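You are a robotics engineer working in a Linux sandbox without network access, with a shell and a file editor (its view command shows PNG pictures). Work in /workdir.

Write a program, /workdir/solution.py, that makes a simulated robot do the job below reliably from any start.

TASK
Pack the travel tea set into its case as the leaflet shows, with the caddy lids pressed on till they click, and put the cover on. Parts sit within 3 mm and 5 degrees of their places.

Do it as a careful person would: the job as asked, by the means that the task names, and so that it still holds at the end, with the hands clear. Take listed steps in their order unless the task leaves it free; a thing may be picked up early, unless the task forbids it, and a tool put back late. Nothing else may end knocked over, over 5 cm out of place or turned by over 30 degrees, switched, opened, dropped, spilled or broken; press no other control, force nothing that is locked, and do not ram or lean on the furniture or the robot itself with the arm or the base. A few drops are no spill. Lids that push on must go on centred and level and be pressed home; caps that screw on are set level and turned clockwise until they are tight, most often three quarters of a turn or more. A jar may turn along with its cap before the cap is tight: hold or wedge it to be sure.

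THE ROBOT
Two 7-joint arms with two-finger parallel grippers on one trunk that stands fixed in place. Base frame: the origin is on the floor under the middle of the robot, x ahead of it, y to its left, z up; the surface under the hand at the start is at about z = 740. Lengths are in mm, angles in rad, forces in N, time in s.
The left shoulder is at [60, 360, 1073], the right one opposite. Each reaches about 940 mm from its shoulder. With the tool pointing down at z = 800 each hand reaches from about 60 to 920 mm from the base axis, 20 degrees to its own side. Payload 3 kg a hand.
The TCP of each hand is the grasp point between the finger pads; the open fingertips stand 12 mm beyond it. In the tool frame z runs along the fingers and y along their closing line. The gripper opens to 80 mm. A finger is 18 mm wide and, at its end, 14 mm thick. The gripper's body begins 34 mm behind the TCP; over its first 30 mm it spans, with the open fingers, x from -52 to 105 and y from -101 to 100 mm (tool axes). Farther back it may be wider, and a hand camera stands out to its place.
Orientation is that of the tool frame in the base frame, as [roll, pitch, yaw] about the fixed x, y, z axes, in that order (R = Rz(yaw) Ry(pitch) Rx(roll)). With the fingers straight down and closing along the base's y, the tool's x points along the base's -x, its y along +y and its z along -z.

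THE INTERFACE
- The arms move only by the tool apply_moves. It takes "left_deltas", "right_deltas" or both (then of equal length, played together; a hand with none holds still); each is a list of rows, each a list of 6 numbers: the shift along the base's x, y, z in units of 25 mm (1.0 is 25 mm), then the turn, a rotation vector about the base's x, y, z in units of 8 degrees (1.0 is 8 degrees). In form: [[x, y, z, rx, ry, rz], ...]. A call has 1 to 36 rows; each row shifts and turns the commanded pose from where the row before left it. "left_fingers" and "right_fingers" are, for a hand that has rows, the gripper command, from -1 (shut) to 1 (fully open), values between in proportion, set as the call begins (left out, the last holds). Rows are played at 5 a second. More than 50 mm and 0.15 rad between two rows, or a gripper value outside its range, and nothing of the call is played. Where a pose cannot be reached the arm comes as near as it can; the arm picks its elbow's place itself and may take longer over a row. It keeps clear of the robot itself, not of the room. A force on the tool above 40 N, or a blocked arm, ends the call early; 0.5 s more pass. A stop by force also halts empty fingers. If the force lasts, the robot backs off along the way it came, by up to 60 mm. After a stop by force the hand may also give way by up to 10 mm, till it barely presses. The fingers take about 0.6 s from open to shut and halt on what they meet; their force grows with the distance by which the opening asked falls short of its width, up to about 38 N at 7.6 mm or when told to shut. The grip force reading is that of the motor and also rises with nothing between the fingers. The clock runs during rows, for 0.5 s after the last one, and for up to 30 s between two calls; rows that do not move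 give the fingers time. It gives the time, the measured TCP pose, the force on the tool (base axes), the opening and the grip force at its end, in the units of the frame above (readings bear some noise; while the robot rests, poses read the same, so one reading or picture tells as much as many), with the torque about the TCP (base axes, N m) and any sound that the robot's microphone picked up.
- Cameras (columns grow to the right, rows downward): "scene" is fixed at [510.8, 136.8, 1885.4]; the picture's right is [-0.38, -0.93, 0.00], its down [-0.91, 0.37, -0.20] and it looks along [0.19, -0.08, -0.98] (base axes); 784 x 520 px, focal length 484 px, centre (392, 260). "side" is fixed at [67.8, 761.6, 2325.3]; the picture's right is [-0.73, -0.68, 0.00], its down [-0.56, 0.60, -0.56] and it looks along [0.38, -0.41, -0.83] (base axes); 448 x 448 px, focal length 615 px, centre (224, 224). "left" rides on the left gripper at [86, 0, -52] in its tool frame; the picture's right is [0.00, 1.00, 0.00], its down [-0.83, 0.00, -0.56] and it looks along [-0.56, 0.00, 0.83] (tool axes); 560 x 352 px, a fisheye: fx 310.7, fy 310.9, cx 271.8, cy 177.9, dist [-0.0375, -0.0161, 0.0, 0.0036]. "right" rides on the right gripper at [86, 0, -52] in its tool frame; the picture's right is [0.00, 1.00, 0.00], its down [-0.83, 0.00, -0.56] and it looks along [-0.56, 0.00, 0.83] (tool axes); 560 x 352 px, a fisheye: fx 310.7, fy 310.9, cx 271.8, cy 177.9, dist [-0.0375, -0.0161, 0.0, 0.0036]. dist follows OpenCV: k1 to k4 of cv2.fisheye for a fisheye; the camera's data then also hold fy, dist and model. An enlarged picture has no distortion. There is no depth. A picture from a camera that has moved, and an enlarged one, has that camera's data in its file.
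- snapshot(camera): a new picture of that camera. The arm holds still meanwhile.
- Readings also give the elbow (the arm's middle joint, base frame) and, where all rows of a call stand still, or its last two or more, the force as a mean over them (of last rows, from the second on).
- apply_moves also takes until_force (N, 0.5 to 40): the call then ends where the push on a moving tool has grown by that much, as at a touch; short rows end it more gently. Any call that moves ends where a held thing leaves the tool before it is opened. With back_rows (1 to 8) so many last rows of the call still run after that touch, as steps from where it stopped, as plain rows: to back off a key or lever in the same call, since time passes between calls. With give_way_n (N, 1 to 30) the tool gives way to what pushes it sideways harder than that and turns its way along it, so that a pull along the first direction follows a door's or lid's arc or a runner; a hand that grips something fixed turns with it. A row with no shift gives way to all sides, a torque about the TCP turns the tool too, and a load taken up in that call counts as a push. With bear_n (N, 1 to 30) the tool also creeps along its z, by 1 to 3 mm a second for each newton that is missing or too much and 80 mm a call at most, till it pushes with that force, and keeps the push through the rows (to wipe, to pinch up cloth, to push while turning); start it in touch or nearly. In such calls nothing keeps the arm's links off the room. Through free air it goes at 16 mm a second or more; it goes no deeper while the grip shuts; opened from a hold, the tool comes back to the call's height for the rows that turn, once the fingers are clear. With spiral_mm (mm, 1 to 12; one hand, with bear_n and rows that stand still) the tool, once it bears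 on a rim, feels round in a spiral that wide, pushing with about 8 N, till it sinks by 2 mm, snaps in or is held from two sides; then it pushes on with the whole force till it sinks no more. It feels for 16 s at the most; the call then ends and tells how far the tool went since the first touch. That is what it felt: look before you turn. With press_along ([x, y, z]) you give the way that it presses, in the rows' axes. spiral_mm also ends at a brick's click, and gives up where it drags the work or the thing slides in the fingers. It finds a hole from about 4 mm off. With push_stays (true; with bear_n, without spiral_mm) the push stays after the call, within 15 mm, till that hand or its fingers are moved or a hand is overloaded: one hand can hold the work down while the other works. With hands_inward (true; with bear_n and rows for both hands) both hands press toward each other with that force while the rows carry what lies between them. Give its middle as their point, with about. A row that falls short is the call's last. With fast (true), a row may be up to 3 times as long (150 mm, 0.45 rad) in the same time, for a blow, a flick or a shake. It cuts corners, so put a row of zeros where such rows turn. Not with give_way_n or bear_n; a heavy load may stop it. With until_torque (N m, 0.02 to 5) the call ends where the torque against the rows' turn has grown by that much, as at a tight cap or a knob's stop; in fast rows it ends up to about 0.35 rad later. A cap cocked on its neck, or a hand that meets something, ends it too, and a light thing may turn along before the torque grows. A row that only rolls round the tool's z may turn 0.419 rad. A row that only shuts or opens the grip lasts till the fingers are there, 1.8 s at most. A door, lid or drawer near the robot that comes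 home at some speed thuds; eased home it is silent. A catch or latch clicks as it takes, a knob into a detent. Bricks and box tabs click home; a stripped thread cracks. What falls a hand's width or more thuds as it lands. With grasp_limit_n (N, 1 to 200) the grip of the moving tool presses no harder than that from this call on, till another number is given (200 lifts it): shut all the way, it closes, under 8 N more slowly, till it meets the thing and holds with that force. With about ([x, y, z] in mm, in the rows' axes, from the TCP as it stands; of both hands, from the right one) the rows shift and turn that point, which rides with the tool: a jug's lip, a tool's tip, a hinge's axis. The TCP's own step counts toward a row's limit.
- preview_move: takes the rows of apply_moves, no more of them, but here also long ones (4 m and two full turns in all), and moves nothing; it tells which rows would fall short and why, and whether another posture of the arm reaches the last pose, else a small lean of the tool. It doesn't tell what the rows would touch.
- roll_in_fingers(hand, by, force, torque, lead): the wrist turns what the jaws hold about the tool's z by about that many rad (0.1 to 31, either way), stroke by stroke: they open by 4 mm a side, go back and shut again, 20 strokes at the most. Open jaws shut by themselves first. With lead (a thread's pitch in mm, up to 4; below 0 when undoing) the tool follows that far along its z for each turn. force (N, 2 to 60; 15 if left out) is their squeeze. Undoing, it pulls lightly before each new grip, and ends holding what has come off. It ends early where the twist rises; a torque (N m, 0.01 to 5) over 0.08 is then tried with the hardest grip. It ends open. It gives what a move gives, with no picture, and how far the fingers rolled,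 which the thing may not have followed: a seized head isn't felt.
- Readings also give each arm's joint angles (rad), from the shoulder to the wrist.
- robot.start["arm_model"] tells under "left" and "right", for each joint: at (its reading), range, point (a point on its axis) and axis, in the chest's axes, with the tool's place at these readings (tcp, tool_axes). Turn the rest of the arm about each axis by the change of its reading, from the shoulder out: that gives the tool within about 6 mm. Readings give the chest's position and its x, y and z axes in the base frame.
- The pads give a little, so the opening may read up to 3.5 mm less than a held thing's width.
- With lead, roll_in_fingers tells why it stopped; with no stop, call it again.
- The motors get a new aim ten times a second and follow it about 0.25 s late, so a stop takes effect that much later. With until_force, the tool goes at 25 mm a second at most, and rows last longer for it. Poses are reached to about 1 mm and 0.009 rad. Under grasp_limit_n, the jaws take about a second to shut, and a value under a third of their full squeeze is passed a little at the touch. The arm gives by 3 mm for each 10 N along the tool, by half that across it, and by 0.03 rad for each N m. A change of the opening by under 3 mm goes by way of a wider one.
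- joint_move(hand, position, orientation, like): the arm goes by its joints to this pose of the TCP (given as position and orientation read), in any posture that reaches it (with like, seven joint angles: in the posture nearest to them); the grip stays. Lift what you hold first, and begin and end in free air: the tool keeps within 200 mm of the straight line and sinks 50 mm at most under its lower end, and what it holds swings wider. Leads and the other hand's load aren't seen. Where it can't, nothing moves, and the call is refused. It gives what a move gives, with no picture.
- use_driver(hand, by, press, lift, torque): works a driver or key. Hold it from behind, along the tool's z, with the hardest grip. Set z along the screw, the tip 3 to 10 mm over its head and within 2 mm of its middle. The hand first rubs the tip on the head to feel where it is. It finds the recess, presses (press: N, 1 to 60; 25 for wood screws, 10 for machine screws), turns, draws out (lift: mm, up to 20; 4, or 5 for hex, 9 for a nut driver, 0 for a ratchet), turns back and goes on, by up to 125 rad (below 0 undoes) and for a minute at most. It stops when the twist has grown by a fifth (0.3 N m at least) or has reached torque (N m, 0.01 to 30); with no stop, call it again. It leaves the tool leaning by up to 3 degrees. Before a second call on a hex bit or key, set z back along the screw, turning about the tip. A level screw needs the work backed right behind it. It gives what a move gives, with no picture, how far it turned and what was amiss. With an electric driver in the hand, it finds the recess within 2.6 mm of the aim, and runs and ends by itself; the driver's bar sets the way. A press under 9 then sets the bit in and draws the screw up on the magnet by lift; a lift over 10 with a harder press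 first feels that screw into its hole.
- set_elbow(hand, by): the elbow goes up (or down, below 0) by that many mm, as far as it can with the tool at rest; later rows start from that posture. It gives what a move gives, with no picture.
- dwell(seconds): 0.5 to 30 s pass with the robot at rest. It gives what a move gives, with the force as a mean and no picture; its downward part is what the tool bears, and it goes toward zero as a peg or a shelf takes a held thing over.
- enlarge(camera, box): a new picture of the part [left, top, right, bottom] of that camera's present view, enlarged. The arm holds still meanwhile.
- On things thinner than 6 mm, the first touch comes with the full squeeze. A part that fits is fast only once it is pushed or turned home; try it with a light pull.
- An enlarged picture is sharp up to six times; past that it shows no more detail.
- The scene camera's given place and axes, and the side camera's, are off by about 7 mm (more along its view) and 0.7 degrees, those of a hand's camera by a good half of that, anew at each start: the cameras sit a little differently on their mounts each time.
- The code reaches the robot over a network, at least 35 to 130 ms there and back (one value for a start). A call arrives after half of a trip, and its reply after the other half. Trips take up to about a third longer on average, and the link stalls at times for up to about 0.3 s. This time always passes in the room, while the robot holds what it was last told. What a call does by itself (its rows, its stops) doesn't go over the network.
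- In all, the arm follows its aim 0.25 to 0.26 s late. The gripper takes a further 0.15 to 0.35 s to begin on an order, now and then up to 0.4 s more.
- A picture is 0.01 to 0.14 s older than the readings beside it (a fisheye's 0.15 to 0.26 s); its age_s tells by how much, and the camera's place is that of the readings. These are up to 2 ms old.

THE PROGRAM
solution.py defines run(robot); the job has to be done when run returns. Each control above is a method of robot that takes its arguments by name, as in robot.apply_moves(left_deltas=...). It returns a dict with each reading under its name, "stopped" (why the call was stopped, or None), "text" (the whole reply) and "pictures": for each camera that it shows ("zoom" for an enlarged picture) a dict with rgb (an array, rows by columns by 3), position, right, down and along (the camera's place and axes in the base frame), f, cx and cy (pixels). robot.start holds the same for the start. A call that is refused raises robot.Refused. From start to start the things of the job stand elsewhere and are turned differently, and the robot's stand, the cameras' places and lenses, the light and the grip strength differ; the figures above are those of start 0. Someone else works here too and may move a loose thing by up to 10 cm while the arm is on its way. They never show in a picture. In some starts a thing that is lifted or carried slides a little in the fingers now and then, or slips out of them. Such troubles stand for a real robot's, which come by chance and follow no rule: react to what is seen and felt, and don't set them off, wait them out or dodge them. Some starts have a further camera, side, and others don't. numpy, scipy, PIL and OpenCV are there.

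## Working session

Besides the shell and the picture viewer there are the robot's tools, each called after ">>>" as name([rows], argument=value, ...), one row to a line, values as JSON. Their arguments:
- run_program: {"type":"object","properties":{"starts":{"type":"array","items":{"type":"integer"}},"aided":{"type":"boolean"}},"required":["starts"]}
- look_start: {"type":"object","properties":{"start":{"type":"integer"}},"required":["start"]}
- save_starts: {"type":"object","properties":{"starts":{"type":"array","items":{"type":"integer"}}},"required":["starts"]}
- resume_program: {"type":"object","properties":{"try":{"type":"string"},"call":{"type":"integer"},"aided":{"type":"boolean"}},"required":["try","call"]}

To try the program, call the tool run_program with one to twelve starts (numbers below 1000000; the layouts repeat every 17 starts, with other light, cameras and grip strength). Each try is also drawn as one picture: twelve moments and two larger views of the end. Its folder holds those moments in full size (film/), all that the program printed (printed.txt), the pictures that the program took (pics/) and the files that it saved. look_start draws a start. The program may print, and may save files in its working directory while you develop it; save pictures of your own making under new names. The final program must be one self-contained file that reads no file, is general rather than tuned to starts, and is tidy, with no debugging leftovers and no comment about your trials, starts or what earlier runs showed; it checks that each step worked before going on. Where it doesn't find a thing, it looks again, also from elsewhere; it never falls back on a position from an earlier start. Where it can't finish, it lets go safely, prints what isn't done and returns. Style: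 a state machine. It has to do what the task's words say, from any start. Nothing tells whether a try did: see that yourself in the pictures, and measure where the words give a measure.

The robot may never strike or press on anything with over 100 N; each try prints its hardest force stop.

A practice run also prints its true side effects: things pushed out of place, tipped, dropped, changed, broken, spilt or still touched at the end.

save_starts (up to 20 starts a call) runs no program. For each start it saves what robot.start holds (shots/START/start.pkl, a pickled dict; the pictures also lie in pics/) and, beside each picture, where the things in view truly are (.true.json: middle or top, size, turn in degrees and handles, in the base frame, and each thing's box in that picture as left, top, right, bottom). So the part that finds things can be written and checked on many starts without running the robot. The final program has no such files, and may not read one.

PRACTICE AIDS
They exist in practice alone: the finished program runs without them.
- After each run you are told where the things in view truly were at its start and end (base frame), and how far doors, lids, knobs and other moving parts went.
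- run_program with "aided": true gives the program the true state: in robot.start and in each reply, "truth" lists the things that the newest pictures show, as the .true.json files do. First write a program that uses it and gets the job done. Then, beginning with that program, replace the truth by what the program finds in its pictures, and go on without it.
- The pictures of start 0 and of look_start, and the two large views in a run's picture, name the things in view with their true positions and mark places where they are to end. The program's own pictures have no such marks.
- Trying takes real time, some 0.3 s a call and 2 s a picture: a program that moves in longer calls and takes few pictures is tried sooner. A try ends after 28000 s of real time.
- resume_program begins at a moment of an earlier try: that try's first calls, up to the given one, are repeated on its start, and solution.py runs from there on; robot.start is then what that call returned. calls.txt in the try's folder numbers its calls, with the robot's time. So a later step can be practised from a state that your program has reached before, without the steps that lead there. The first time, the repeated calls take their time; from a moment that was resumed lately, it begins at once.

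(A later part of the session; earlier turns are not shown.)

```bash
cd /workdir && cat src/b_vision.py src/c_search.py
```

```text
# ---------------------------------------------------------------- pictures

def sample(image, pixels):
    """Bilinear values of an image at an array of pixels."""
    flat = pixels.reshape(-1, 2).astype(np.float32)
    grid = np.pad(flat, ((0, -len(flat) % 1000 or 1000), (0, 0))).reshape(-1, 1000, 2)
    values = cv2.remap(image, grid, None, cv2.INTER_LINEAR, borderMode=cv2.BORDER_REPLICATE)
    return values.reshape(-1, *image.shape[2:])[:len(flat)].reshape(*pixels.shape[:-1], *image.shape[2:])


class Lens:
    """A camera's place and projection, with the correction (shift, turn) of its mount."""

    def __init__(self, data, mount):
        self.data = data
        u, _, vt = np.linalg.svd(np.array([data["right"], data["down"], data["along"]]))
        self.given_axes = u @ vt
        self.centre = np.array([data["cx"], data["cy"]]) - 0.5
        self.size = np.array(data["rgb"].shape[1::-1])
        self.remount(mount)

    def remount(self, mount):
        self.axes = rot(mount[3:]) @ self.given_axes
        self.eye = self.data["position"] + mount[:3] @ self.given_axes

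    def project(self, points):
        local = (points - self.eye) @ self.axes.T
        if self.data.get("model") != "fisheye":
            return self.centre + self.data["f"] * local[..., :2] / np.maximum(local[..., 2:], 1.0)
        angle = np.arctan2(norm(local[..., :2]), local[..., 2])
        bent = angle * (1 + sum(k * angle ** (2 * i + 2) for i, k in enumerate(self.data["dist"])))
        return self.centre + unit(local[..., :2]) * bent[..., None] * (self.data["f"], self.data["fy"])

    def pixels_per_mm(self, point):
        return self.data["f"] / max((point - self.eye) @ self.axes[2], 20.0)

    def covers(self, pixels, border=3):
        return ((pixels > border) & (pixels < self.size - 1 - border)).all(-1)


class View(Lens):
    """An undistorted picture. blockers are things of the robot that hide parts of it."""
    FAINT = 7.0     # an edge of this many grey levels counts half

    def __init__(self, data, mount, blockers=()):
        super().__init__(data, mount)
        self.blockers, self.image, self.levels = list(blockers), data["rgb"].astype(np.float32), {}

    @cached_property
    def smooth(self):
        return cv2.GaussianBlur(self.image, (0, 0), 0.7)

    def edge_field(self, blur):
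        blur = max(0.8, round(blur * 2) / 2)
        if blur not in self.levels:
            self.levels[blur] = edge_field(self.image, blur)
        return self.levels[blur]

    def on_plane(self, pixels, z):
        rays = np.concatenate([(pixels - self.centre) / self.data["f"], np.ones_like(pixels[..., :1])], -1) @ self.axes
        return self.eye + rays * ((z - self.eye[2]) / np.minimum(rays[..., 2:], -1e-3))

    def visible(self, points, owner, others):
        """Which points of the owner lie in the picture with nothing in front of them."""
        seen = self.covers(self.project(points))
        sight = unit(self.eye - points)
        for thing in [owner, *others, *self.blockers]:
            size = np.hypot(thing.kind.radius, thing.kind.height / 2) + 2
            ahead = ((thing.middle - points) * sight).sum(1)
            near = seen & (ahead > -size) & (norm(thing.middle - points - ahead[:, None] * sight) < size)
            if near.any():
                steps = np.maximum(ahead[near, None] + np.linspace(-size, size, 48), 1.0)
                steps = np.minimum(steps, norm(self.eye - points[near])[:, None])
                depth = thing.distance(points[near, None] + steps[..., None] * sight[near, None]).min(1)
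                seen[near] = depth > (-0.3 if thing is owner else 0.7)
        return seen

    def outline(self, thing, others):
        """The thing's visible edges: points in its own frame, their pixels and their normals."""
        points, tangents = thing.kind.edges(carry(inverse(thing.pose), self.eye))
        keep = self.visible(carry(thing.pose, points), thing, others)
        points, tangents = points[keep], tangents[keep]
        pixels = self.project(carry(thing.pose, points))
        run = unit(self.project(carry(thing.pose, points + 0.2 * tangents)) - pixels)
        return points, pixels, run[:, ::-1] * (-1, 1)

    def nearest_edges(self, pixels, normals, reach):
        """For each pixel, the way along its normal to the best edge within reach, and that edge's contrast."""
        ticks = np.arange(-round(2 * reach) - 3, round(2 * reach) + 4) / 2
        colours = sample(self.smooth, pixels[:, None] + ticks[:, None] * normals[:, None])
        contrast = norm(colours[:, 4:] - colours[:, :-4])
        before, here, after, ticks = contrast[:, :-2], contrast[:, 1:-1], contrast[:, 2:], ticks[3:-3]
        merit = np.sqrt(here) * ((here >= before) & (here > after)) / (1 + (ticks / reach) ** 2)
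        best = np.arange(len(pixels)), merit.argmax(1)
        bend = np.minimum(before[best] - 2 * here[best] + after[best], -1e-6)
        way = ticks[best[1]] + np.clip(0.25 * (before[best] - after[best]) / bend, -0.25, 0.25)
        return way, here[best] * (merit[best] > 0)


def edge_field(image, blur):
    """Per pixel, the doubled direction of the colour gradient; its length nears 1 on a clear edge."""
    smooth = cv2.GaussianBlur(image, (0, 0), blur)
    gx, gy = (cv2.Sobel(smooth, cv2.CV_32F, i, 1 - i, scale=blur / 3.2) for i in (1, 0))
    xx, yy, xy = ((a * b).sum(2) for a, b in ((gx, gx), (gy, gy), (gx, gy)))
    return np.dstack([xx - yy, 2 * xy]) / (xx + yy + 3 * (2 * View.FAINT) ** 2)[..., None]


def doubled(normals):
    return np.stack([normals[..., 0] ** 2 - normals[..., 1] ** 2, 2 * normals[..., 0] * normals[..., 1]], -1)


# ---------------------------------------------------------------- fitting models to pictures

def slide(thing, view, others, reach, cell, axes=np.eye(3)[:2]):
    """Shifts the thing over a grid along two axes to where its edges agree best. Returns the agreement."""
    points, pixels, normals = view.outline(thing, others)
    thing.match, thing.edges_seen = 0.0, len(points)
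    if len(points) < 12:
        return 0.0
    world = carry(thing.pose, points)
    ticks = np.arange(-reach, reach + cell / 2, cell)
    shifts = np.stack(np.meshgrid(ticks, ticks), -1).reshape(-1, 2)
    slopes = np.stack([view.project(world + axis) - pixels for axis in axes])
    edges = view.edge_field(0.6 * cell * view.pixels_per_mm(thing.middle))
    agreement = (sample(edges, pixels + np.tensordot(shifts, slopes, 1)) * doubled(normals)).sum(2).mean(1)
    thing.pose, thing.match = shifted(thing.pose, shifts[agreement.argmax()] @ axes), agreement.max()
    return thing.match


def likeliest(trials):
    """The trial with the most edges found, less a price for those missed."""
    price = 0.55 * max(trial.match for trial in trials)
    return max(trials, key=lambda trial: trial.edges_seen * (trial.match - price))


def swivel(thing, view, others, turns, reach, cell):
    """Like slide, trying each of the turns about the vertical as well."""
    trials = [Thing(thing.kind, nudged(thing.pose, np.r_[0, 0, 0, UP * turn])) for turn in turns]
    for trial in trials:
        slide(trial, view, others, reach, cell)
    thing.pose = likeliest(trials).pose


STANDING = np.array([20, 20, 0.001, 1e-5, 1e-5, 0.3])
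FREE = np.array([20, 20, 20, 0.3, 0.3, 0.3])


def fit(thing, views, others, slack=STANDING, reaches=(2.0, 1.2, 0.7, 0.5)):
    """Refines the thing's pose on the edges of the views and sets its match.

    slack is how far it may shift along and turn about the base axes for the price of one misfit edge.
    """
    pivot = make_pose(UP * thing.kind.height / 2)
    start, step = thing.pose @ pivot, np.zeros(6)
    probes = np.diag([0.1, 0.1, 0.1, 0.002, 0.002, 0.002])

    def placed(change):
        return nudged(start, change) @ inverse(pivot)

    for reach in reaches:
        rows, misses, weights = [], [], []
        for view in views:
            scale = view.pixels_per_mm(thing.middle)
            points, pixels, normals = view.outline(thing, others)
            way, contrast = view.nearest_edges(pixels, normals, max(reach * scale, 1.5))
            slopes = [((view.project(carry(placed(step + p), points)) - pixels) * normals).sum(1) / p.sum()
                      for p in probes]
            spread = max(0.25 * reach * scale, 0.45)
            rows.append(np.stack(slopes, 1) / spread)
            misses.append(way / spread)
            weights.append(contrast ** 2 / (contrast ** 2 + View.FAINT ** 2))
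        rows, misses, weights = np.vstack(rows), np.concatenate(misses), np.concatenate(weights)
        thing.edges_seen = len(misses)
        if len(misses) < 12:
            thing.match = 0.0
            return 0.0
        stiffness = np.diag(1 / np.asarray(slack, float) ** 2)
        if not thing.kind.period:
            stiffness[3:, 3:] += 1e8 * np.outer(thing.pose[:3, 2], thing.pose[:3, 2])
        change = np.zeros(6)
        for _ in range(6):
            trust = weights / (1 + (misses - rows @ change) ** 2)
            change = np.linalg.solve(rows.T * trust @ rows + stiffness, rows.T * trust @ misses - stiffness @ step)
        step += change
        thing.pose = placed(step)
    thing.match = float(np.mean(weights * (abs(misses - rows @ change) < 2)))
    return thing.match


def orient(thing, view, others, reach):
    """Finds a round thing, and the way that its spout or lip points."""
    if slide(thing, view, others, reach, 1.0) < 0.25:
        return
    slack, first = np.array([20, 20, 2, 1e-5, 1e-5, 0.3]), Thing(thing.kind, thing.pose)
    fit(first, [view], others, slack)
    swivel(first, view, others, np.arange(0, 360, 3) * DEG, 0, 1.2)
    second = Thing(thing.kind, first.pose)
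    swivel(second, view, others, np.arange(168, 193, 3) * DEG, 0, 1.2)
    for trial in (first, second):
        fit(trial, [view], others, slack)
    thing.pose = make_pose(thing.position, likeliest([first, second]).pose[:3, :3])


def calibrate(views, case, others, mount, case_slack):
    """Finds the correction of one camera's mount, and refines the case's pose, from its views of the case.

    Returns the correction and the misfit that is left, in pixels.
    """
    marks = []
    for view in views:
        seen = Thing(CASE, case.pose)
        swivel(seen, view, others, np.arange(-4.5, 4.6, 1.5) * DEG, 48, 3.0)
        if fit(seen, [view], others, FREE, (5, 3, 2, 1.2, 0.8, 0.8)) < 0.6:
            return mount, np.inf
        points, pixels, normals = view.outline(seen, others)
        way, contrast = view.nearest_edges(pixels, normals, 1.5)
        good = (contrast > 2 * View.FAINT) & (abs(way) < 1)
        marks.append((view, points[good], (pixels + way[:, None] * normals)[good], normals[good]))
    slack = np.r_[5, 5, 5, np.full(3, 0.5 * DEG), case_slack]

    def misses(x):
        pose, found = nudged(case.pose, x[6:] * slack[6:]), []
        for view, points, pixels, normals in marks:
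            view.remount(x[:6] * slack[:6])
            found.append(((view.project(carry(pose, points)) - pixels) * normals).sum(1))
        return np.concatenate([*found, x * 0.7])

    best = least_squares(misses, np.zeros(12))
    left = misses(best.x)[:-12]
    if norm(best.x[:6]) > 7:
        return mount, np.inf
    case.pose = nudged(case.pose, best.x[6:] * slack[6:])
    return best.x[:6] * slack[:6], float(np.sqrt(np.mean(left ** 2)))


# ---------------------------------------------------------------- searching the table

WORKSPACE = np.array([(560.0, -660.0), (1100.0, 560.0)])
HUES = {"green": (110, 185), "gold": (66, 105), "cork": (53, 72), "wood": (25, 56), "red": (-20, 28),
        "blue": (-155, -80)}     # direction, in degrees, of (log red/green, log green/blue) seen from grey


def tint(colours):
    return np.log((colours[..., :2] + 4) / (colours[..., 1:] + 4))


def has_colour(tints, colour):
    strength = norm(tints)
    if colour == "steel":
        return strength < 0.12
    low, high = HUES[colour]
    hue = np.arctan2(tints[..., 1], tints[..., 0]) / DEG
    return ((hue - low) % 360 < high - low) & (strength > {"green": 0.08, "blue": 0.12}.get(colour, 0.2))


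def workspace_grid(z, cell):
    x, y = (np.arange(low, high, cell) for low, high in WORKSPACE.T)
    return np.stack([*np.meshgrid(x, y, indexing="ij"), np.full((len(x), len(y)), z)], -1)


def peaks(score, floor, apart, most):
    """The highest local maxima of an image, as (row, column)."""
    tops = (score >= cv2.dilate(score, np.ones((apart, apart), np.uint8))) & (score > floor)
    return np.argwhere(tops)[np.argsort(-score[tops])[:most]]


class Search:
    """Finds things on the table in one view."""

    def __init__(self, view, table):
        self.view, self.table = view, table
        colours, inside = self.flat(table, 8.0)
        tints = tint(colours[inside])
        self.grey = np.median(np.vstack([tints[norm(tints) < 0.25], (0, 0)]), 0)

    def flat(self, z, cell):
        """The view laid out on the level plane at z (rows along x), and where it shows that plane."""
        pixels = self.view.project(workspace_grid(z, cell))
        colours = sample(self.view.smooth, pixels)
        return colours, self.view.covers(pixels) & (colours.sum(-1) > 3)

    def mask(self, colour, z, cell):
        colours, inside = self.flat(z, cell)
        return has_colour(tint(colours) - self.grey, colour) & inside

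    def colour_share(self, thing, others):
        """The share of the thing's visible skin that has its colour."""
        points = thing.skin()
        points = points[::max(1, len(points) // 300)]
        points = points[self.view.visible(points, thing, others)]
        tints = tint(sample(self.view.smooth, self.view.project(points))) - self.grey
        return has_colour(tints, thing.kind.colour).mean() if len(points) > 5 else 0.0

    def ring_guesses(self, kind):
        """Places where the circles of a round thing show."""
        score = 0.0
        for radius, height in kind.rims:
            offsets = np.stack(np.mgrid[-32:33, -32:33][::-1], -1).astype(float)
            ring = np.exp(-(norm(offsets) - radius) ** 2)
            kernel = doubled(unit(offsets)) * (ring / ring.sum())[..., None]
            edges = edge_field(self.flat(self.table + height, 1.0)[0], 0.8)
            score = score + sum(cv2.filter2D(edges[..., k], -1, kernel[..., k]) for k in (0, 1)) / len(kind.rims)
        return [upright(*(WORKSPACE[0] + peak), self.table) for peak in peaks(score, 0.12, 9, 24)]

    def shape_guesses(self, kind, cell, height, depth):
        """Places and turns at which an oblong thing, from depth below the height to as far above, fills its colour."""
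        mask = self.mask(kind.colour, self.table + height, cell).astype(np.float32)
        if not mask.any():
            return []
        sight = workspace_grid(self.table + height, cell)[mask > 0].mean(0) - self.view.eye
        parallax = np.outer([-depth, 0, depth], sight / sight[2] - UP)[:, None, None]
        half = int((kind.radius + depth) / cell) + 9
        offsets = np.stack([*np.mgrid[-half:half + 1, -half:half + 1] * cell, np.zeros((2 * half + 1,) * 2)], -1)
        low, high = kind.skin.min(0), kind.skin.max(0)
        best, best_yaw = np.zeros_like(mask), np.zeros_like(mask)
        for yaw in np.arange(0, kind.period, 5 * DEG):
            local = (offsets + parallax) @ rot(UP * yaw)
            outside = Block(low - UP, high).distance(local + UP * high[2] / 2).min(0)
            top = (outside < 0) & (depth_in_pockets(local[1]) < 0 if kind is CASE else True)
            around = ~top & (outside < 8 * cell)
            kernel = top / top.sum() - 0.7 * around / around.sum()
            score = cv2.filter2D(mask, -1, kernel, borderType=cv2.BORDER_CONSTANT)
            best_yaw[score > best], best = yaw, np.maximum(score, best)
        return [upright(*(WORKSPACE[0] + peak * cell), self.table, best_yaw[tuple(peak)])
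                for peak in peaks(best, 0.3, 15, 3)]

    def guesses(self, kind):
        if kind.rims:
            return self.ring_guesses(kind)
        return self.shape_guesses(kind, *{CASE: (3.0, CASE_TOP, 0), COVER: (3.0, 40, 40), SCOOP: (1.5, 12, 0)}[kind])

    def has_its_colour(self, thing, others):
        return self.colour_share(thing, others) > {"red": 0.12, "blue": 0.12, "wood": 0.45}.get(thing.kind.colour, 0.68)

    def settle(self, thing, others):
        """Fits a guess. Returns the evidence for it: the edges found, less a price for those missed."""
        if thing.kind in (TEAPOT, PITCHER):
            orient(thing, self.view, others, 3)
        elif thing.kind.period:
            swivel(thing, self.view, others, np.arange(-4, 4.1, 2) * DEG, thing.kind.radius / 4, 2.0)
        else:
            slide(thing, self.view, others, 3, 1.0)
        fit(thing, [self.view], others)
        return thing.edges_seen * (thing.match - 0.4) * self.has_its_colour(thing, others)

    def find(self, wanted, known):
        """The things, of the wanted kinds and beside the known ones, that the view shows."""
        sites = []
        for kind in dict.fromkeys(wanted):
            guesses = (Thing(kind, pose) for pose in self.guesses(kind))
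            likely = (thing for thing in guesses if not overlaps(thing, known)
                      and (kind.radius > 50 and not kind.rims or self.has_its_colour(thing, known)))
            for thing in islice(likely, wanted.count(kind) + 4):
                evidence = self.settle(thing, known)
                if evidence > 4 and not overlaps(thing, known):
                    sites.append((evidence, thing))
        groups = []
        for evidence, thing in sorted(sites, key=lambda site: -site[0]):
            group = next((group for first, group in groups if overlaps(thing, [first])), None)
            if group is None:
                groups.append((thing, group := {}))
            group.setdefault(thing.kind, (evidence, thing))
        table = np.array([[group.get(kind, (0,))[0] for kind in wanted] for _, group in groups]).reshape(-1, len(wanted))
        return [groups[i][1][wanted[j]][1] for i, j in zip(*linear_sum_assignment(-table)) if table[i, j] > 0]


def overlaps(thing, others):
    """Whether the thing would stand where one of the others does."""
    for other in others:
        if norm(thing.middle[:2] - other.middle[:2]) < thing.kind.radius + other.kind.radius:
            for a, b in ((thing, other), (other, thing)):
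                hull = cv2.convexHull(a.skin()[:, :2].astype(np.float32))
                if cv2.pointPolygonTest(hull, tuple(b.middle[:2]), True) > -8:
                    return True
    return False
```

```bash
cd /workdir && cat src/d_robot.py src/e_plan.py
```

```text
# ---------------------------------------------------------------- the robot

TOOL_DOWN = np.diag([-1.0, 1.0, -1.0])
CAMERA_PLACE = np.array([86.0, 0.0, -52.0])     # in the tool frame
CAMERA_AXIS = np.array([-0.5624, 0.0, 0.8269])
FULL_OPENING = 80.0
HIGH = 910.0        # at this height of the TCP the hand clears everything on the table
ROW_UNITS = np.repeat([25.0, 8 * DEG], 3)


class Trouble(Exception):
    """Something did not go as planned; the job takes stock and tries again."""


def tool_axes(yaw, tilt=0.0, lean=0.0):
    """Fingers down, tilted about their closing line (above 0: the camera rises), then that line leaned and turned."""
    angles = np.stack(np.broadcast_arrays(yaw, lean, tilt), -1)
    return Rotation.from_euler("ZXY", angles.reshape(-1, 3)).as_matrix().reshape(*angles.shape, 3) @ TOOL_DOWN


class Arm:
    """One arm: its readings, its reach and its moves. Every move starts from the measured pose."""
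    UPPER_ARM, FOREARM, FOREARM_BEND, WRIST_OFFSET, HAND_LENGTH = 326.6, 392.8, 0.2116, 88.0, 207.0

    def __init__(self, rig, name):
        self.rig, self.name, self.side = rig, name, 1 if name == "left" else -1
        self.shoulder = np.add(rig.start["chest position"], rig.start["arm_model"][name]["point"][0])

    def reading(self, what):
        return self.rig.readings[f"{self.name}_{what}"]

    @property
    def pose(self):
        return make_pose(self.reading("position"), Rotation.from_euler("xyz", self.reading("orientation")).as_matrix())

    @property
    def width(self):
        return self.reading("width")

    def bearing(self, position):
        return np.arctan2(position[..., 1] - self.shoulder[1], position[..., 0] - self.shoulder[0])

    def posture(self, poses):
        """For tool poses, with the elbow up: the reach to spare, the sine of the wrist's bend and the hand's turn.

        The turn is that of the last joint: 0 with the camera toward the shoulder.
        """
        flange = poses[..., :3, 3] - self.HAND_LENGTH * poses[..., :3, 2]
        outward = unit(np.cross(poses[..., :3, 2], np.cross(UP, flange - self.shoulder)))
        line = flange - self.WRIST_OFFSET * outward - self.shoulder
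        span = norm(line)
        cosine = (span ** 2 + self.FOREARM ** 2 - self.UPPER_ARM ** 2) / (2 * span * self.FOREARM)
        slope = np.arcsin(line[..., 2] / span) - np.arccos(np.clip(cosine, -1, 1)) - self.FOREARM_BEND
        forearm = unit(line * (1, 1, 0)) * np.cos(slope)[..., None] + UP * np.sin(slope)[..., None]
        turn = np.arctan2(-self.side * (outward * poses[..., :3, 1]).sum(-1), -(outward * poses[..., :3, 0]).sum(-1))
        spare = self.UPPER_ARM + self.FOREARM - span
        return spare, (forearm * outward).sum(-1), wrap(turn + np.pi / 4) - np.pi / 4

    def reaches(self, poses, spare=2.0):
        left, bend, turn = self.posture(poses)
        return (left > spare) & (left < 400) & (bend > -0.15) & (turn > -202 * DEG) & (turn < 105 * DEG)

    def split(self, pose):
        """A pose as (x, y, z, yaw, tilt, lean), the yaw within the hand's range."""
        yaw, lean, tilt = Rotation.from_matrix(pose[:3, :3] @ TOOL_DOWN).as_euler("ZXY")
        middle = self.bearing(pose[:3, 3]) - self.side * np.pi / 4
        return np.r_[pose[:3, 3], wrap(yaw - middle) + middle, tilt, lean]

    def between(self, first, last, shares):
        a, b = self.split(first), self.split(last)
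        return np.array([make_pose(x[:3], tool_axes(*x[3:])) for x in a + np.outer(shares, b - a)])

    def drawn_in(self, pose, radius):
        outward = (pose[:3, 3] - self.shoulder) * (1, 1, 0)
        return shifted(pose, -unit(outward) * max(norm(outward) - radius, 0))

    def way(self, first, last, wide_load=False):
        """The stops from first to last and the poses on the way.

        The hand is drawn in first if it cannot turn far out, or if its load would sweep the back of the table.
        """
        for radius in (2000, 780, 740, 700, 660, 620)[wide_load:]:
            stops = [first, self.drawn_in(first, radius), self.drawn_in(last, radius), last]
            poses = np.vstack([self.between(a, b, np.linspace(0, 1, 30)) for a, b in zip(stops, stops[1:])])
            spare = self.posture(poses)[0]
            if spare.min() > min(spare[0], spare[-1], 10) - 1:
                break
        return stops, poses

    def route(self, stops, stride):
        """Poses, one a row, through the stops; the steps are shorter near each stop."""
        poses = [self.pose]
        for stop in stops:
            change = self.split(stop) - self.split(poses[-1])
            if len(poses) > 1 and not change.round(2).any():
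                continue
            count = int(1.3 * max(norm(change[:3]) / stride, abs(change[3:]).sum() / 0.14)) + 1
            shares = np.arange(1, count + 1) / count
            poses += list(self.between(poses[-1], stop, shares - 0.28 * np.sin(2 * np.pi * shares) / (2 * np.pi)))
        return poses

    def apply(self, rows, opening=None, **options):
        if opening is not None:
            options[f"{self.name}_fingers"] = float(np.clip(2 * opening / FULL_OPENING - 1, -1, 1))
        return self.rig.call("apply_moves", **{f"{self.name}_deltas": np.round(rows, 5).tolist()}, **options)

    def play(self, stops, stride=46.0, rest=1, **options):
        """Goes through the stops. Returns why the arm stopped early, or None."""
        poses = self.route(stops, stride)
        rows = [difference(b, a) / ROW_UNITS for a, b in zip(poses, poses[1:])] + [np.zeros(6)] * rest
        for first in range(0, len(rows), 36):
            stopped = self.apply(rows[first:first + 36], **options)["stopped"]
            if stopped:
                return stopped
        return None

    def move(self, *stops, **options):
        """Goes through the stops in free air."""
        for way in (stops, stops[-1:]):
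            stopped = self.play(way, **options)
            if stopped:
                raise Trouble(f"the {self.name} arm {stopped}")
            if norm(difference(stops[-1], self.pose) / (6, 6, 6, 0.08, 0.08, 0.08)) < 1:
                return
        raise Trouble(f"the {self.name} arm did not get where it was sent")

    def swing(self, target, **options):
        """Goes to the target high over the table."""
        self.move(*self.way(shifted(self.pose, UP * max(HIGH - self.pose[2, 3], 0)), target)[0], **options)

    def trim(self, target, point=np.zeros(3), tolerance=0.5, turn=0.9 * DEG, tries=4):
        """Brings a point of the tool's frame to where the target has it. A turn smaller than the given one is left."""
        for _ in range(tries):
            miss = carry(target, point) - carry(self.pose, point)
            if norm(difference(target, self.pose)[3:]) > turn:
                self.move(target)
            elif norm(miss * (1, 1, 0.6)) > tolerance:
                self.move(shifted(self.pose, miss))
            else:
                return

    def grip(self, opening, rows=4, **options):
        self.apply(np.zeros((rows, 6)), opening, **options)

    def viewpoint(self, target, distance, axes):
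        """The tool pose from which the camera looks at the target; far out, it looks more aslant than asked."""
        across = unit(np.cross(target - self.shoulder, UP))
        for slant in np.arange(0, 50, 4) * DEG:
            turned = rot(across * slant) @ axes
            level, sight = target - turned @ CAMERA_PLACE, turned @ CAMERA_AXIS
            pose = make_pose(level - max(distance, (level[2] - HIGH) / min(sight[2], -0.3)) * sight, turned)
            if self.reaches(pose, 15):
                return pose
        return None

    def home(self):
        return make_pose(self.shoulder + (350, self.side * 70, -40), tool_axes(0.0))


def hand_part(block, tool):
    foot = np.r_[(block.low[:2] + block.high[:2]) / 2, block.low[2]]
    return Thing(Kind("hand", "black", [Block(block.low - foot, block.high - foot)]), tool @ make_pose(foot))


class Rig:
    """The robot's arms and cameras."""

    def __init__(self, robot):
        self.robot, self.start, self.readings = robot, robot.start, dict(robot.start)
        self.arms = [Arm(self, "left"), Arm(self, "right")]
        self.mounts = {camera: np.zeros(6) for camera in ("scene", "left", "right")}

    def call(self, control, **arguments):
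        reply = getattr(self.robot, control)(**arguments)
        self.readings.update({"heard": None, **reply})
        return reply

    def lens(self, camera):
        """The camera's whole view, from where it is now."""
        data = self.start["pictures"][camera]
        for arm in self.arms:
            if arm.name == camera:
                axes = Rotation.from_euler("xyz", self.start[f"{camera}_orientation"]).as_matrix()
                moved = arm.pose @ inverse(make_pose(self.start[f"{camera}_position"], axes))
                data = dict(data, position=carry(moved, data["position"]),
                            **{key: moved[:3, :3] @ data[key] for key in ("right", "down", "along")})
        return Lens(data, self.mounts[camera])

    def _enlarge(self, camera, low, high):
        return self.call("enlarge", camera=camera, box=np.r_[low, high].round(1).tolist())["pictures"]["zoom"]

    def look(self, camera, points):
        """An enlarged picture of the part of the camera's view that holds the points."""
        lens = self.lens(camera)
        pixels = np.clip(lens.project(points), 0, lens.size)
        low, high = pixels.min(0) - 4, pixels.max(0) + 4
        half = np.maximum(high - low, 60) / 2
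        middle = np.clip((low + high) / 2, np.minimum(half, lens.size / 2), np.maximum(lens.size - half, lens.size / 2))
        data = self._enlarge(camera, np.maximum(middle - half, 0), np.minimum(middle + half, lens.size))
        blockers = [hand_part(block, arm.pose) for arm in self.arms
                    for block in fingers(arm.width) + (HAND_BODY[:1] if arm.name == camera else HAND_BODY)]
        return View(data, self.mounts[camera], blockers)

    def panorama(self, corners, mm_per_pixel=0.8):
        """The scene camera's view of a flat region, put together from enlarged pictures."""
        lens = self.lens("scene")
        zoom = max(1.0, 1 / (mm_per_pixel * lens.pixels_per_mm(corners.mean(0))))
        outline = lens.project(corners).astype(np.float32)
        low, high = np.maximum(outline.min(0), 0), np.minimum(outline.max(0), lens.size)
        tile = lens.size / zoom
        counts = np.ceil((high - low) / (tile - 2)).astype(int)
        whole = dict(lens.data, f=lens.data["f"] * zoom, cx=(lens.data["cx"] - low[0]) * zoom,
                     cy=(lens.data["cy"] - low[1]) * zoom)
        whole["rgb"] = np.zeros((*np.ceil((high - low) * zoom).astype(int)[::-1], 3), np.uint8)
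        for index in np.ndindex(*counts):
            corner = np.minimum(low + (tile - 2) * index, lens.size - tile)
            square = (corner + tile * np.array([(0, 0), (1, 0), (1, 1), (0, 1)])).astype(np.float32)
            if cv2.intersectConvexConvex(square, cv2.convexHull(outline))[0] > 0:
                data = self._enlarge("scene", corner, corner + tile)
                scale = whole["f"] / data["f"]
                warp = np.array([[scale, 0, whole["cx"] - 0.5 - scale * (data["cx"] - 0.5)],
                                 [0, scale, whole["cy"] - 0.5 - scale * (data["cy"] - 0.5)]])
                cv2.warpAffine(data["rgb"], warp, whole["rgb"].shape[1::-1], whole["rgb"], cv2.INTER_LINEAR,
                               cv2.BORDER_TRANSPARENT)
        return View(whole, self.mounts["scene"])


# ---------------------------------------------------------------- planning grasps

class Relief:
    """The heights of things over the table, widened by a choice of margins."""

    def __init__(self, things, table):
        self.low = WORKSPACE[0] - 100
        self.heights = np.full(np.rint(np.ptp(WORKSPACE, axis=0) + 200).astype(int), table, np.float32)
        for thing in things:
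            points = carry(thing.pose, thing.kind.fine_skin)
            np.maximum.at(self.heights, self._cells(points), points[:, 2].astype(np.float32))
        self.widened = {}

    def _cells(self, points):
        cells = np.clip((points[..., :2] - self.low + 0.5).astype(int), 0, np.array(self.heights.shape) - 1)
        return cells[..., 0], cells[..., 1]

    def rise(self, poses, points, margin):
        """For each pose, how far it must go up for its points to clear everything."""
        if margin not in self.widened:
            disc = norm(np.moveaxis(np.mgrid[-margin:margin + 1, -margin:margin + 1], 0, -1)) < margin + 0.5
            self.widened[margin] = cv2.dilate(self.heights, disc.astype(np.uint8))
        placed = points @ np.swapaxes(poses[..., :3, :3], -1, -2) + poses[..., None, :3, 3]
        return (self.widened[margin][self._cells(placed)] - placed[..., 2]).max(-1)


BODY_POINTS = np.vstack([block.skin(14.0) for block in HAND_BODY])
MARGINS = {1: 6.0, 2: 3.5, 3: 2.2, 5: 1.0, 8: 0.3, 12: 0.0}      # room beside the fingers, and its cost


def finger_points(opening):
    return np.vstack([block.skin(4.6) for block in fingers(opening)])


def hand_points(opening):
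    return np.vstack([finger_points(opening), BODY_POINTS])


def grasps(kind):
    """Tool poses in a thing's frame, by style and by turn about its axis, with the styles' costs."""
    yaws = np.array([0, np.pi]) if kind.across else np.arange(0, 360, 7.5) * DEG
    if kind is COVER:
        slants = [(0, lean) for lean in range(-36, 37, 6)]
    else:
        slants = [(tilt, 0) for tilt in (-26, -20, -14, -8, 0, 8, 14, 20, 26, 32, 38, 44)]
    poses, costs, firm = [], [], []
    for grip in kind.grips + kind.tugs:
        tips, offset, cost = grip
        for tilt, lean in np.array(slants) * DEG:
            for shift in {offset, -offset}:
                axes = tool_axes(0.0, tilt, lean)
                pad = np.array([shift, 0, tips + 9 * (np.cos(tilt) + abs(np.sin(tilt)))])
                tool = make_pose(pad - 3 * axes[:, 2], axes)
                poses.append([upright(*kind.hold) @ upright(0, 0, 0, yaw) @ tool for yaw in yaws])
                costs.append(cost + (np.hypot(tilt, lean) / (22 * DEG)) ** 2)
                firm.append(grip in kind.grips)
    return np.array(poses), np.array(costs), np.array(firm), yaws


class Manner(Enum):
    LIFT = auto()
    TUG = auto()            # pinched by its near side, it slides along the table
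    DRAG = auto()           # it slides under the fingertips that press on it


@dataclass
class Plan:
    arm: Arm
    thing: Thing
    goal: np.ndarray        # the thing's pose at the end
    grasp: np.ndarray       # the tool's pose in the thing's frame
    opening: float          # of the fingers as they come down round the thing
    manner: Manner
    cost: float
    pick: np.ndarray = None     # the tool's pose when it took hold
    attempts: int = 0           # to seat the thing


class Planner:
    """Chooses the arm and the grasp that take a thing from where it is to a goal."""

    def __init__(self, arms, thing, others, table):
        self.arms, self.thing, self.relief = arms, thing, Relief(others, table)
        self.opening = thing.kind.width + thing.kind.spread
        self.fingers = finger_points(self.opening)
        self.grasps, self.styles, self.firm, self.yaws = grasps(thing.kind)
        self.usable = np.ones(self.grasps.shape[:2], bool)
        for pose in (thing.pose, upright(*thing.position)):
            own = Relief([Thing(thing.kind, pose)], table - 100)
            self.usable &= own.rise(pose @ self.grasps, finger_points(self.opening + 4), 3) < -0.3
        self.picks = self.rate(thing.pose, True)

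    def rate(self, pose, wanted):
        """For each arm, the cost of each wanted grasp on the thing at that pose, and the room beside the fingers."""
        poses, ratings = pose @ self.grasps, {}
        for arm in self.arms:
            spare, bend, turn = arm.posture(poses)
            possible = wanted & self.usable & arm.reaches(poses) & (poses[..., 2, 2] < -0.64)
            possible[possible] = arm.reaches(poses[possible] + make_pose(UP * 60) - np.eye(4))
            possible[possible] = self.relief.rise(poses[possible], BODY_POINTS, 10) < -4
            room, cost = np.zeros(possible.shape), np.full(possible.shape, np.inf)
            for margin, price in MARGINS.items():
                possible[possible] = self.relief.rise(poses[possible], self.fingers, margin) < -1
                room[possible], cost[possible] = margin, price
            strain = 4 * np.exp(-spare.clip(0) / 8) + np.exp((0.1 - bend) / 0.2) + ((turn + 0.6) / 2.2) ** 2
            ratings[arm] = cost + strain + 40 * poses[..., 2, 1] ** 2 * (self.thing.kind is not COVER), room
        return ratings

    def akin(self, ratings):
        """The grasps that hold the thing like one of those rated possible."""
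        possible = np.any([np.isfinite(cost) for cost, _ in ratings.values()], 0)
        return possible if self.thing.kind.period == 2 * np.pi else possible.any(1, keepdims=True)

    def lane_is_free(self, arm, start, goal, grasp):
        path = arm.between(start @ grasp, goal @ grasp, np.linspace(0, 1, 16))
        skin = carry(inverse(grasp), self.thing.kind.skin + UP * 3)
        margin = next((margin for margin in (8, 5, 2) if self.relief.rise(path[0], skin, margin) < 0), 0)
        return (arm.reaches(path).all() and self.relief.rise(path, skin, margin).max() < 0
                and self.relief.rise(path, hand_points(self.opening), 8).max() < -3)

    def link(self, start, picks, goal, places, may_slide=False):
        """The cheapest plan from start to goal with the rated grasps, or None."""
        kind, plans = self.thing.kind, []
        spins = self.yaws[:, None] - self.yaws
        allowed = np.abs(wrap(spins, kind.period)) < 0.01 if kind.period else np.ones(spins.shape, bool)
        for arm in self.arms:
            (pick, room), (place, _) = picks[arm], places[arm]
            if np.isinf(pick.min() + place.min()):
                continue
            turns = arm.posture(start @ self.grasps)[2][:, :, None] - arm.posture(goal @ self.grasps)[2][:, None]
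            costs = self.styles[:, None, None] + pick[:, :, None] + place[:, None] + 0.4 * abs(turns)
            costs = np.where(allowed & (self.firm | may_slide)[:, None, None], costs, np.inf)
            for style, i, j in zip(*np.unravel_index(np.argsort(costs, None)[:30], costs.shape)):
                grasp, end = self.grasps[style, i], goal @ upright(0, 0, 0, spins[j, i])
                if np.isinf(costs[style, i, j]):
                    break
                if (arm.reaches(arm.way(shifted(start @ grasp, UP * 60), shifted(end @ grasp, UP * 60))[1], 0.0).all()
                        if self.firm[style] else self.lane_is_free(arm, start, end, grasp)):
                    opening = min(self.opening + np.clip(2 * room[style, i] - 4, 0, 9), FULL_OPENING)
                    manner = Manner.LIFT if self.firm[style] else Manner.TUG
                    plans.append(Plan(arm, self.thing, end, grasp, opening, manner, costs[style, i, j]))
                    break
        return min(plans, key=lambda plan: plan.cost, default=None)

    def direct(self, goal, may_slide=False):
        return self.link(self.thing.pose, self.picks, goal, self.rate(goal, self.akin(self.picks)), may_slide)

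    def by_way_of(self, spots, goal, later=None):
        """The first leg of a way to the goal on which the thing is put down at one of the spots, or None.

        later is the planner for the second leg, if other things will stand elsewhere by then.
        """
        later, ways = later or self, []
        places = later.rate(goal, self.firm[:, None])
        if not (self.akin(self.picks).any() and self.akin(places).any()):
            return None
        for spot in islice((spot for spot in spots if self.relief.rise(spot, self.thing.kind.skin, 12) < 1), 600):
            first = self.direct(spot, True)
            second = first and later.link(spot, later.rate(spot, self.akin(places)), goal, places)
            if second:
                first.cost += second.cost
                ways.append(first)
                if len(ways) == 16:
                    break
        return min(ways, key=lambda plan: plan.cost, default=None)
```

```bash
cd /workdir && sed -n 1,330p src/f_job.py
```

```text
# ---------------------------------------------------------------- the job

TABLE = 740.0       # about; it is measured by touch
FINGERTIP = np.array([0.0, 0.0, 12.0])
TOLERANCE = (3.0, 5 * DEG)
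EASY_REACH = 855.0  # from a shoulder, along the table
PATIENCE = 14       # so many plans and troubles in a row, with nothing packed in between, end the job


@dataclass(eq=False)
class Slot:
    """A place in the case, as the leaflet shows it."""
    step: int
    name: str
    kind: Kind
    place: tuple            # x, y and z in the case's frame
    host: "Slot" = None     # the slot whose thing it rests on
    play: float = 0.0       # how far off its host's middle it may be set
    thing: Thing = None     # what has been packed there
    corrections: int = 0    # how often it was set anew


def leaflet_slots():
    """The places in the order in which they are filled."""
    def pocket(step, name, kind, key):
        return Slot(step, name, kind, (*POCKETS[key][:2], POCKET_FLOOR))

    def on(step, name, kind, host, height, play=0.0):
        return Slot(step, name, kind, tuple(np.add(host.place, UP * height)), host, play)

    cups = [pocket(3, f"lower cup {i}", CUP, f"cup {i}") for i in (1, 2, 3)]
    blue, red = pocket(5, "blue caddy", BLUE_CADDY, "blue"), pocket(5, "red caddy", RED_CADDY, "red")
    pitcher, teapot = pocket(7, "pitcher", PITCHER, "pitcher"), pocket(7, "teapot", TEAPOT, "teapot")
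    infuser = on(8, "infuser", INFUSER, teapot, 15.5, 0.7)
    return [Slot(2, "scoop", SCOOP, (np.mean(SCOOP_SLOT[:2]), np.mean(SCOOP_SLOT[2:]), SLOT_FLOOR)), *cups,
            *(on(4, f"upper cup {i}", CUP, cup, 9.0, 1.0) for i, cup in enumerate(cups, 1)), blue, red,
            *(on(6, f"lid of the {tin.name}", CADDY_LID, tin, 50.0) for tin in (blue, red)), pitcher, teapot,
            on(8, "strainer", STRAINER, pitcher, 40.0, 0.6), infuser,
            on(9, "teapot lid", TEAPOT_LID, infuser, 37.5, 0.7), Slot(10, "cover", COVER, (0, 0, CASE_RIM))]


class State(Enum):
    CALIBRATE = auto()
    SURVEY = auto()
    CHOOSE = auto()
    APPROACH = auto()
    GRASP = auto()
    TUG = auto()
    DRAG = auto()
    CARRY = auto()
    SEAT = auto()
    RELEASE = auto()
    PRESS = auto()
    VERIFY = auto()
    INSPECT = auto()
    RECOVER = auto()
    PUT_BACK = auto()
    FINISH = auto()
    DONE = auto()


def surroundings(point, radius, height):
    return np.vstack([circle(*point[:2], point[2] + z, radius, radius / 3)[0] for z in (0, height)])


class Job:
    """The state machine. Each state is a method that returns the next state, or raises Trouble."""

    def __init__(self, robot):
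        self.rig, self.slots, self.table = Rig(robot), leaflet_slots(), TABLE
        self.case, self.loose, self.table_top = None, [], None
        self.slot = self.plan = self.held = None
        self.patience, self.clicked, self.inspected = PATIENCE, False, False

    def run(self, state=State.CALIBRATE):
        while state is not State.DONE:
            try:
                state = getattr(self, state.name.lower())()
            except (Trouble, self.rig.robot.Refused) as trouble:
                print(f"{state.name.lower()}: {trouble}")
                self.patience -= 1
                if state is State.FINISH:
                    state = State.DONE
                else:
                    state = State.RECOVER if self.patience > 0 else State.FINISH
        left = [slot.name for slot in self.slots if not slot.thing or self.misfit(slot, slot.thing) > 1]
        print("Not done: " + ", ".join(left) if left else "The tea set is packed and the cover is on.")

    # ---- what is where

    @property
    def arm(self):
        return self.plan.arm

    @property
    def idle_arm(self):
        return next(arm for arm in self.rig.arms if arm is not self.arm)

    def nearest_arm(self, thing):
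        return min(self.rig.arms, key=lambda arm: norm(arm.shoulder - thing.position))

    def open_slots(self):
        return [slot for slot in self.slots if not slot.thing]

    def packed(self):
        return [slot.thing for slot in self.slots if slot.thing]

    def others(self, *but):
        return [thing for thing in [self.case, *self.packed(), *self.loose] if thing and thing not in but]

    def missing(self):
        wanted = [slot.kind for slot in self.open_slots()]
        for thing in self.loose:
            wanted.remove(thing.kind)
        return wanted

    def is_holding(self):
        return bool(self.held) and -6 < self.arm.width - self.held.kind.width < 3.5

    def misfit(self, slot, thing):
        """How far the thing is from the slot's place, as a share of what is allowed."""
        miss = inverse(self.case.pose @ upright(*slot.place)) @ thing.pose
        turn = abs(wrap(yaw_of(miss), thing.kind.period)) if thing.kind.period else 0.0
        return max(norm(miss[:3, 3]) / TOLERANCE[0], max(lean_of(miss), turn) / TOLERANCE[1])

    def goal(self, slot):
        """The slot's place, or the nearest to it that its host allows."""
        goal = self.case.pose @ upright(*slot.place)
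        if slot.host and slot.host.thing:
            aside = (carry(slot.host.thing.pose, UP * slot.host.kind.height) - goal[:3, 3]) * (1, 1, 0)
            goal = shifted(goal, unit(aside) * max(norm(aside) - slot.play, 0))
        return goal

    def destination(self):
        """The held thing's goal, turned as planned."""
        if not self.slot:
            return self.plan.goal
        goal = self.goal(self.slot)
        spin = yaw_of(self.plan.goal) - yaw_of(goal)
        period = self.held.kind.period
        return goal @ upright(0, 0, 0, spin - wrap(spin, period) if period else spin)

    def place(self, thing, pose):
        """Notes a thing's new pose; the case takes its contents along."""
        if thing is self.case:
            for content in self.packed():
                content.pose = pose @ inverse(thing.pose) @ content.pose
        thing.pose = pose

    def refit(self, thing, views, reach=4.0, give=np.inf):
        """Fits a thing anew near its known pose. Returns whether it is there.

        It keeps its height and its lean, unless the pictures put them off by more than give (mm or 1.5 degrees each).
        """
        others = self.others(thing)
        near, far = Thing(thing.kind, thing.pose), Thing(thing.kind, thing.pose)
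        slide(far, views[0], others, reach, max(0.5, reach / 8))
        best = near if fit(near, views, others) > fit(far, views, others) - 0.02 else far
        free = Thing(thing.kind, best.pose)
        if fit(free, views, others, FREE, (3.0, 2.0, 1.2, 0.7, 0.5)) < 0.45 and best.match < 0.45:
            return False
        change = difference(free.pose, best.pose)
        self.last_change = (change, best.match, free.match)
        if max(abs(change[2]), norm(change[3:5]) / (1.5 * DEG)) > give and free.match > best.match + 0.03 * give:
            best = free
        self.place(thing, best.pose)
        thing.match = best.match
        return True

    def find_case_again(self, search):
        """Follows the case if it has been moved."""
        if self.refit(self.case, [search.view], 8.0):
            return
        for guess in search.guesses(CASE):
            turn = wrap(yaw_of(guess) - yaw_of(self.case.pose), np.pi)
            self.place(self.case, upright(*guess[:3, 3], yaw_of(self.case.pose) + turn))
            moved = Thing(CASE, self.case.pose)
            search.settle(moved, self.packed())
            self.place(self.case, moved.pose)
            if self.refit(self.case, [search.view]):
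                return
        raise Trouble("the case is not in sight")

    # ---- plans

    def planner(self, thing, others=None):
        return Planner(self.rig.arms, thing, others or self.others(thing), self.table)

    def spots(self, thing):
        """Upright poses on the table, those first that are near the thing and near a shoulder."""
        def effort(spot):
            return norm(spot - thing.position) + min(norm(spot[:2] - arm.shoulder[:2]) for arm in self.rig.arms) / 2

        places = [spot for spot in workspace_grid(self.table, 25.0).reshape(-1, 3)
                  if cv2.pointPolygonTest(self.table_top, tuple(spot[:2]), True) > 0]
        turns = np.array([0, -25, 25, -50, 50] if thing.kind.period else [0]) * DEG
        return [upright(*spot, yaw_of(thing.pose) + turn) for spot in sorted(places, key=effort) for turn in turns]

    def candidates(self, slot):
        goal = self.goal(slot)[:3, 3]
        return sorted((thing for thing in self.loose if thing.kind is slot.kind), key=lambda t: norm(t.position - goal))

    def early_plan(self):
        """A move of the teapot, if the tall caddies, once in the case, would bar the way to it."""
        slot = next(slot for slot in self.slots if slot.kind is TEAPOT)
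        earlier = [s for s in self.slots[:self.slots.index(slot)] if not s.thing]
        teapot, goal = self.candidates(slot)[0], self.goal(slot)
        staying = [thing for thing in self.others(teapot) if thing not in self.loose
                   or all(thing.kind is not s.kind for s in earlier)]
        later = self.planner(teapot, staying + [Thing(s.kind, self.goal(s)) for s in earlier])
        late = later.direct(goal) or later.by_way_of(self.spots(teapot), goal)
        if late and late.cost < 16:
            return None
        early = self.planner(teapot).by_way_of(self.spots(teapot), goal, later)
        return early if early and (not late or early.cost < late.cost - 2) else None

    def clearing_plan(self, thing):
        """A move that takes the thing's nearest neighbour out of the way."""
        for other in sorted(self.loose, key=lambda other: norm(other.position - thing.position)):
            if other is not thing and other.kind is not COVER and norm(other.position - thing.position) < 190:
                goal = self.goal(next(slot for slot in self.open_slots() if slot.kind is other.kind))
                spots = [spot for spot in self.spots(other) if norm(spot[:3, 3] - thing.position) > 210]
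                plan = self.planner(other).by_way_of(spots, goal)
                if plan:
                    return plan
        return None

    def case_plan(self):
        """A tug on the case, if it stands so far out that a place in it is hard to reach."""
        slots = self.open_slots()
        places = np.array([slot.place for slot in slots])
        shoulders = np.array([self.nearest_arm(self.candidates(slot)[0]).shoulder for slot in slots])

        def stretch(pose):
            return norm((carry(pose, places) - shoulders)[:, :2]).max()

        if stretch(self.case.pose) < EASY_REACH + 12 or any(slot.thing for slot in self.slots[1:4]):
            return None
        planner = self.planner(self.case, self.loose)
        steps = [np.array([x, y, 0, 0, 0, turn * DEG]) for x in range(-130, 1, 10) for y in range(-60, 61, 10)
                 for turn in (0, -6, 6, -12, 12)]
        goals = (nudged(self.case.pose, step) for step in sorted(steps, key=lambda s: norm(s[:2]) + 50 * abs(s[5])))
        plans = (planner.direct(goal, True) for goal in goals if stretch(goal) < EASY_REACH)
        return next(filter(None, plans), None)

    def drag_plan(self, cover):
        """A pull on the cover's top that brings its handle within reach."""
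        arm = self.nearest_arm(cover)
        inward = (arm.shoulder - cover.position) * (1, 1, 0)
        axes = tool_axes(arm.bearing(cover.position), -26 * DEG)
        tool = make_pose(cover.position + 74 * unit(inward) + UP * COVER_TOP - axes @ FINGERTIP, axes)
        if norm(inward) < 880 or not arm.reaches(tool):
            return None
        goal = shifted(cover.pose, inward - 850 * unit(inward))
        return Plan(arm, cover, goal, inverse(cover.pose) @ tool, 0.0, Manner.DRAG, 0.0)

    # ---- moves and looks

    def travel(self, arm, target, opening=None):
        """Up, across and down to the target, high enough for the hand and what it holds."""
        held = self.held if self.plan and arm is self.arm else None
        relief = Relief(self.others(held), self.table)
        points = hand_points(arm.width if held else FULL_OPENING)
        if held:
            points = np.vstack([points, carry(inverse(self.plan.grasp), held.kind.skin)])
        stops, path = arm.way(arm.pose, target, bool(held) and held.kind is COVER)
        level = (path[:, 2, 3] + relief.rise(path, points, 16)).max() + 12
        stops = [shifted(stop, UP * max(level - stop[2, 3], 0)) for stop in stops]
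        arm.move(*stops, target, opening=opening, stride=32.0 if held else 46.0, rest=2)

    def park(self, *arms):
        for arm in arms:
            if norm(arm.pose[:3, 3] - arm.home()[:3, 3]) > 20:
                arm.swing(arm.home(), opening=FULL_OPENING, rest=0)

    def let_go(self):
        """Opens the fingers a little and draws them straight up."""
        arm, thing = self.arm, self.plan.thing
        arm.grip(max(arm.width, thing.kind.width) + thing.kind.spread)
        self.held = None
        arm.move(self.over(thing, arm.pose, 45), stride=20.0, rest=2)

    def over(self, thing, pose, clearance):
        """The tool pose raised until the TCP stands that far over the thing's top."""
        return shifted(pose, UP * (thing.skin()[:, 2].max() + clearance - pose[2, 3]))

    def raised(self, goal, margin, clearance):
        """The tool pose at which the held thing hangs that far over all that is within the margin of its goal."""
        rise = Relief(self.others(self.held), self.table).rise(goal, self.held.kind.skin, margin)
        return shifted(goal, UP * (rise + clearance)) @ self.plan.grasp

    def look_around(self, point, radius, height):
        return self.rig.look(self.arm.name, surroundings(point, radius, height))

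    def watch_case(self):
        """A view of the case, and of the cover over it, from the idle hand."""
        arm, middle = self.idle_arm, self.case.position + UP * 50
        viewpoint = arm.viewpoint(middle, 420.0, tool_axes(-arm.side * 45 * DEG, -15 * DEG))
        if viewpoint is not None and norm(viewpoint[:3, 3] - arm.pose[:3, 3]) > 15:
            arm.swing(viewpoint, opening=FULL_OPENING, rest=2)
        return self.rig.look(arm.name, surroundings(self.case.position, 175.0, 170.0))

    def views_of_case(self, arm, case, stands):
        """Pictures of the case; a stand is the hand's turn, tilt and lean, its aim aside and its distance."""
        views = []
        for turn, tilt, lean, aside, distance in stands:
            axes = tool_axes(arm.bearing(case.position) - arm.side * turn * DEG, tilt * DEG, lean * DEG)
            pose = arm.viewpoint(case.position + UP * CASE_TOP + aside * axes[:, 1] * (1, 1, 0), distance, axes)
            if pose is not None:
                arm.swing(pose, opening=FULL_OPENING, rest=2)
                views.append(self.rig.look(arm.name, case.middle + 1.2 * (case.skin() - case.middle)))
        return views

    def touch_cork(self, arm, case):
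        """The height of the table, from a touch on the nearest corner of the case's cork."""
        corners = carry(case.pose, np.array([(x, y, CASE_TOP) for x in (-122, 122) for y in (-78, 78)]))
        point = corners[norm(corners - arm.shoulder).argmin()]
        for tilt in np.arange(0, -25, -6) * DEG:
            pose = make_pose(point + UP * (FINGERTIP[2] + 10), tool_axes(arm.bearing(point), tilt))
            if arm.reaches(pose, 8):
                break
        arm.move(shifted(arm.drawn_in(pose, 760), UP * 130), shifted(pose, UP * 90), pose, opening=0.0)
        touched = arm.play([shifted(pose, -UP * 16)], 1.3, until_force=4.0)
        height = carry(arm.pose, finger_points(0.0))[:, 2].min() - CASE_TOP
        if not touched or abs(height - case.position[2]) > 5:
            raise Trouble("the cork is not where it was seen")
        return height
```

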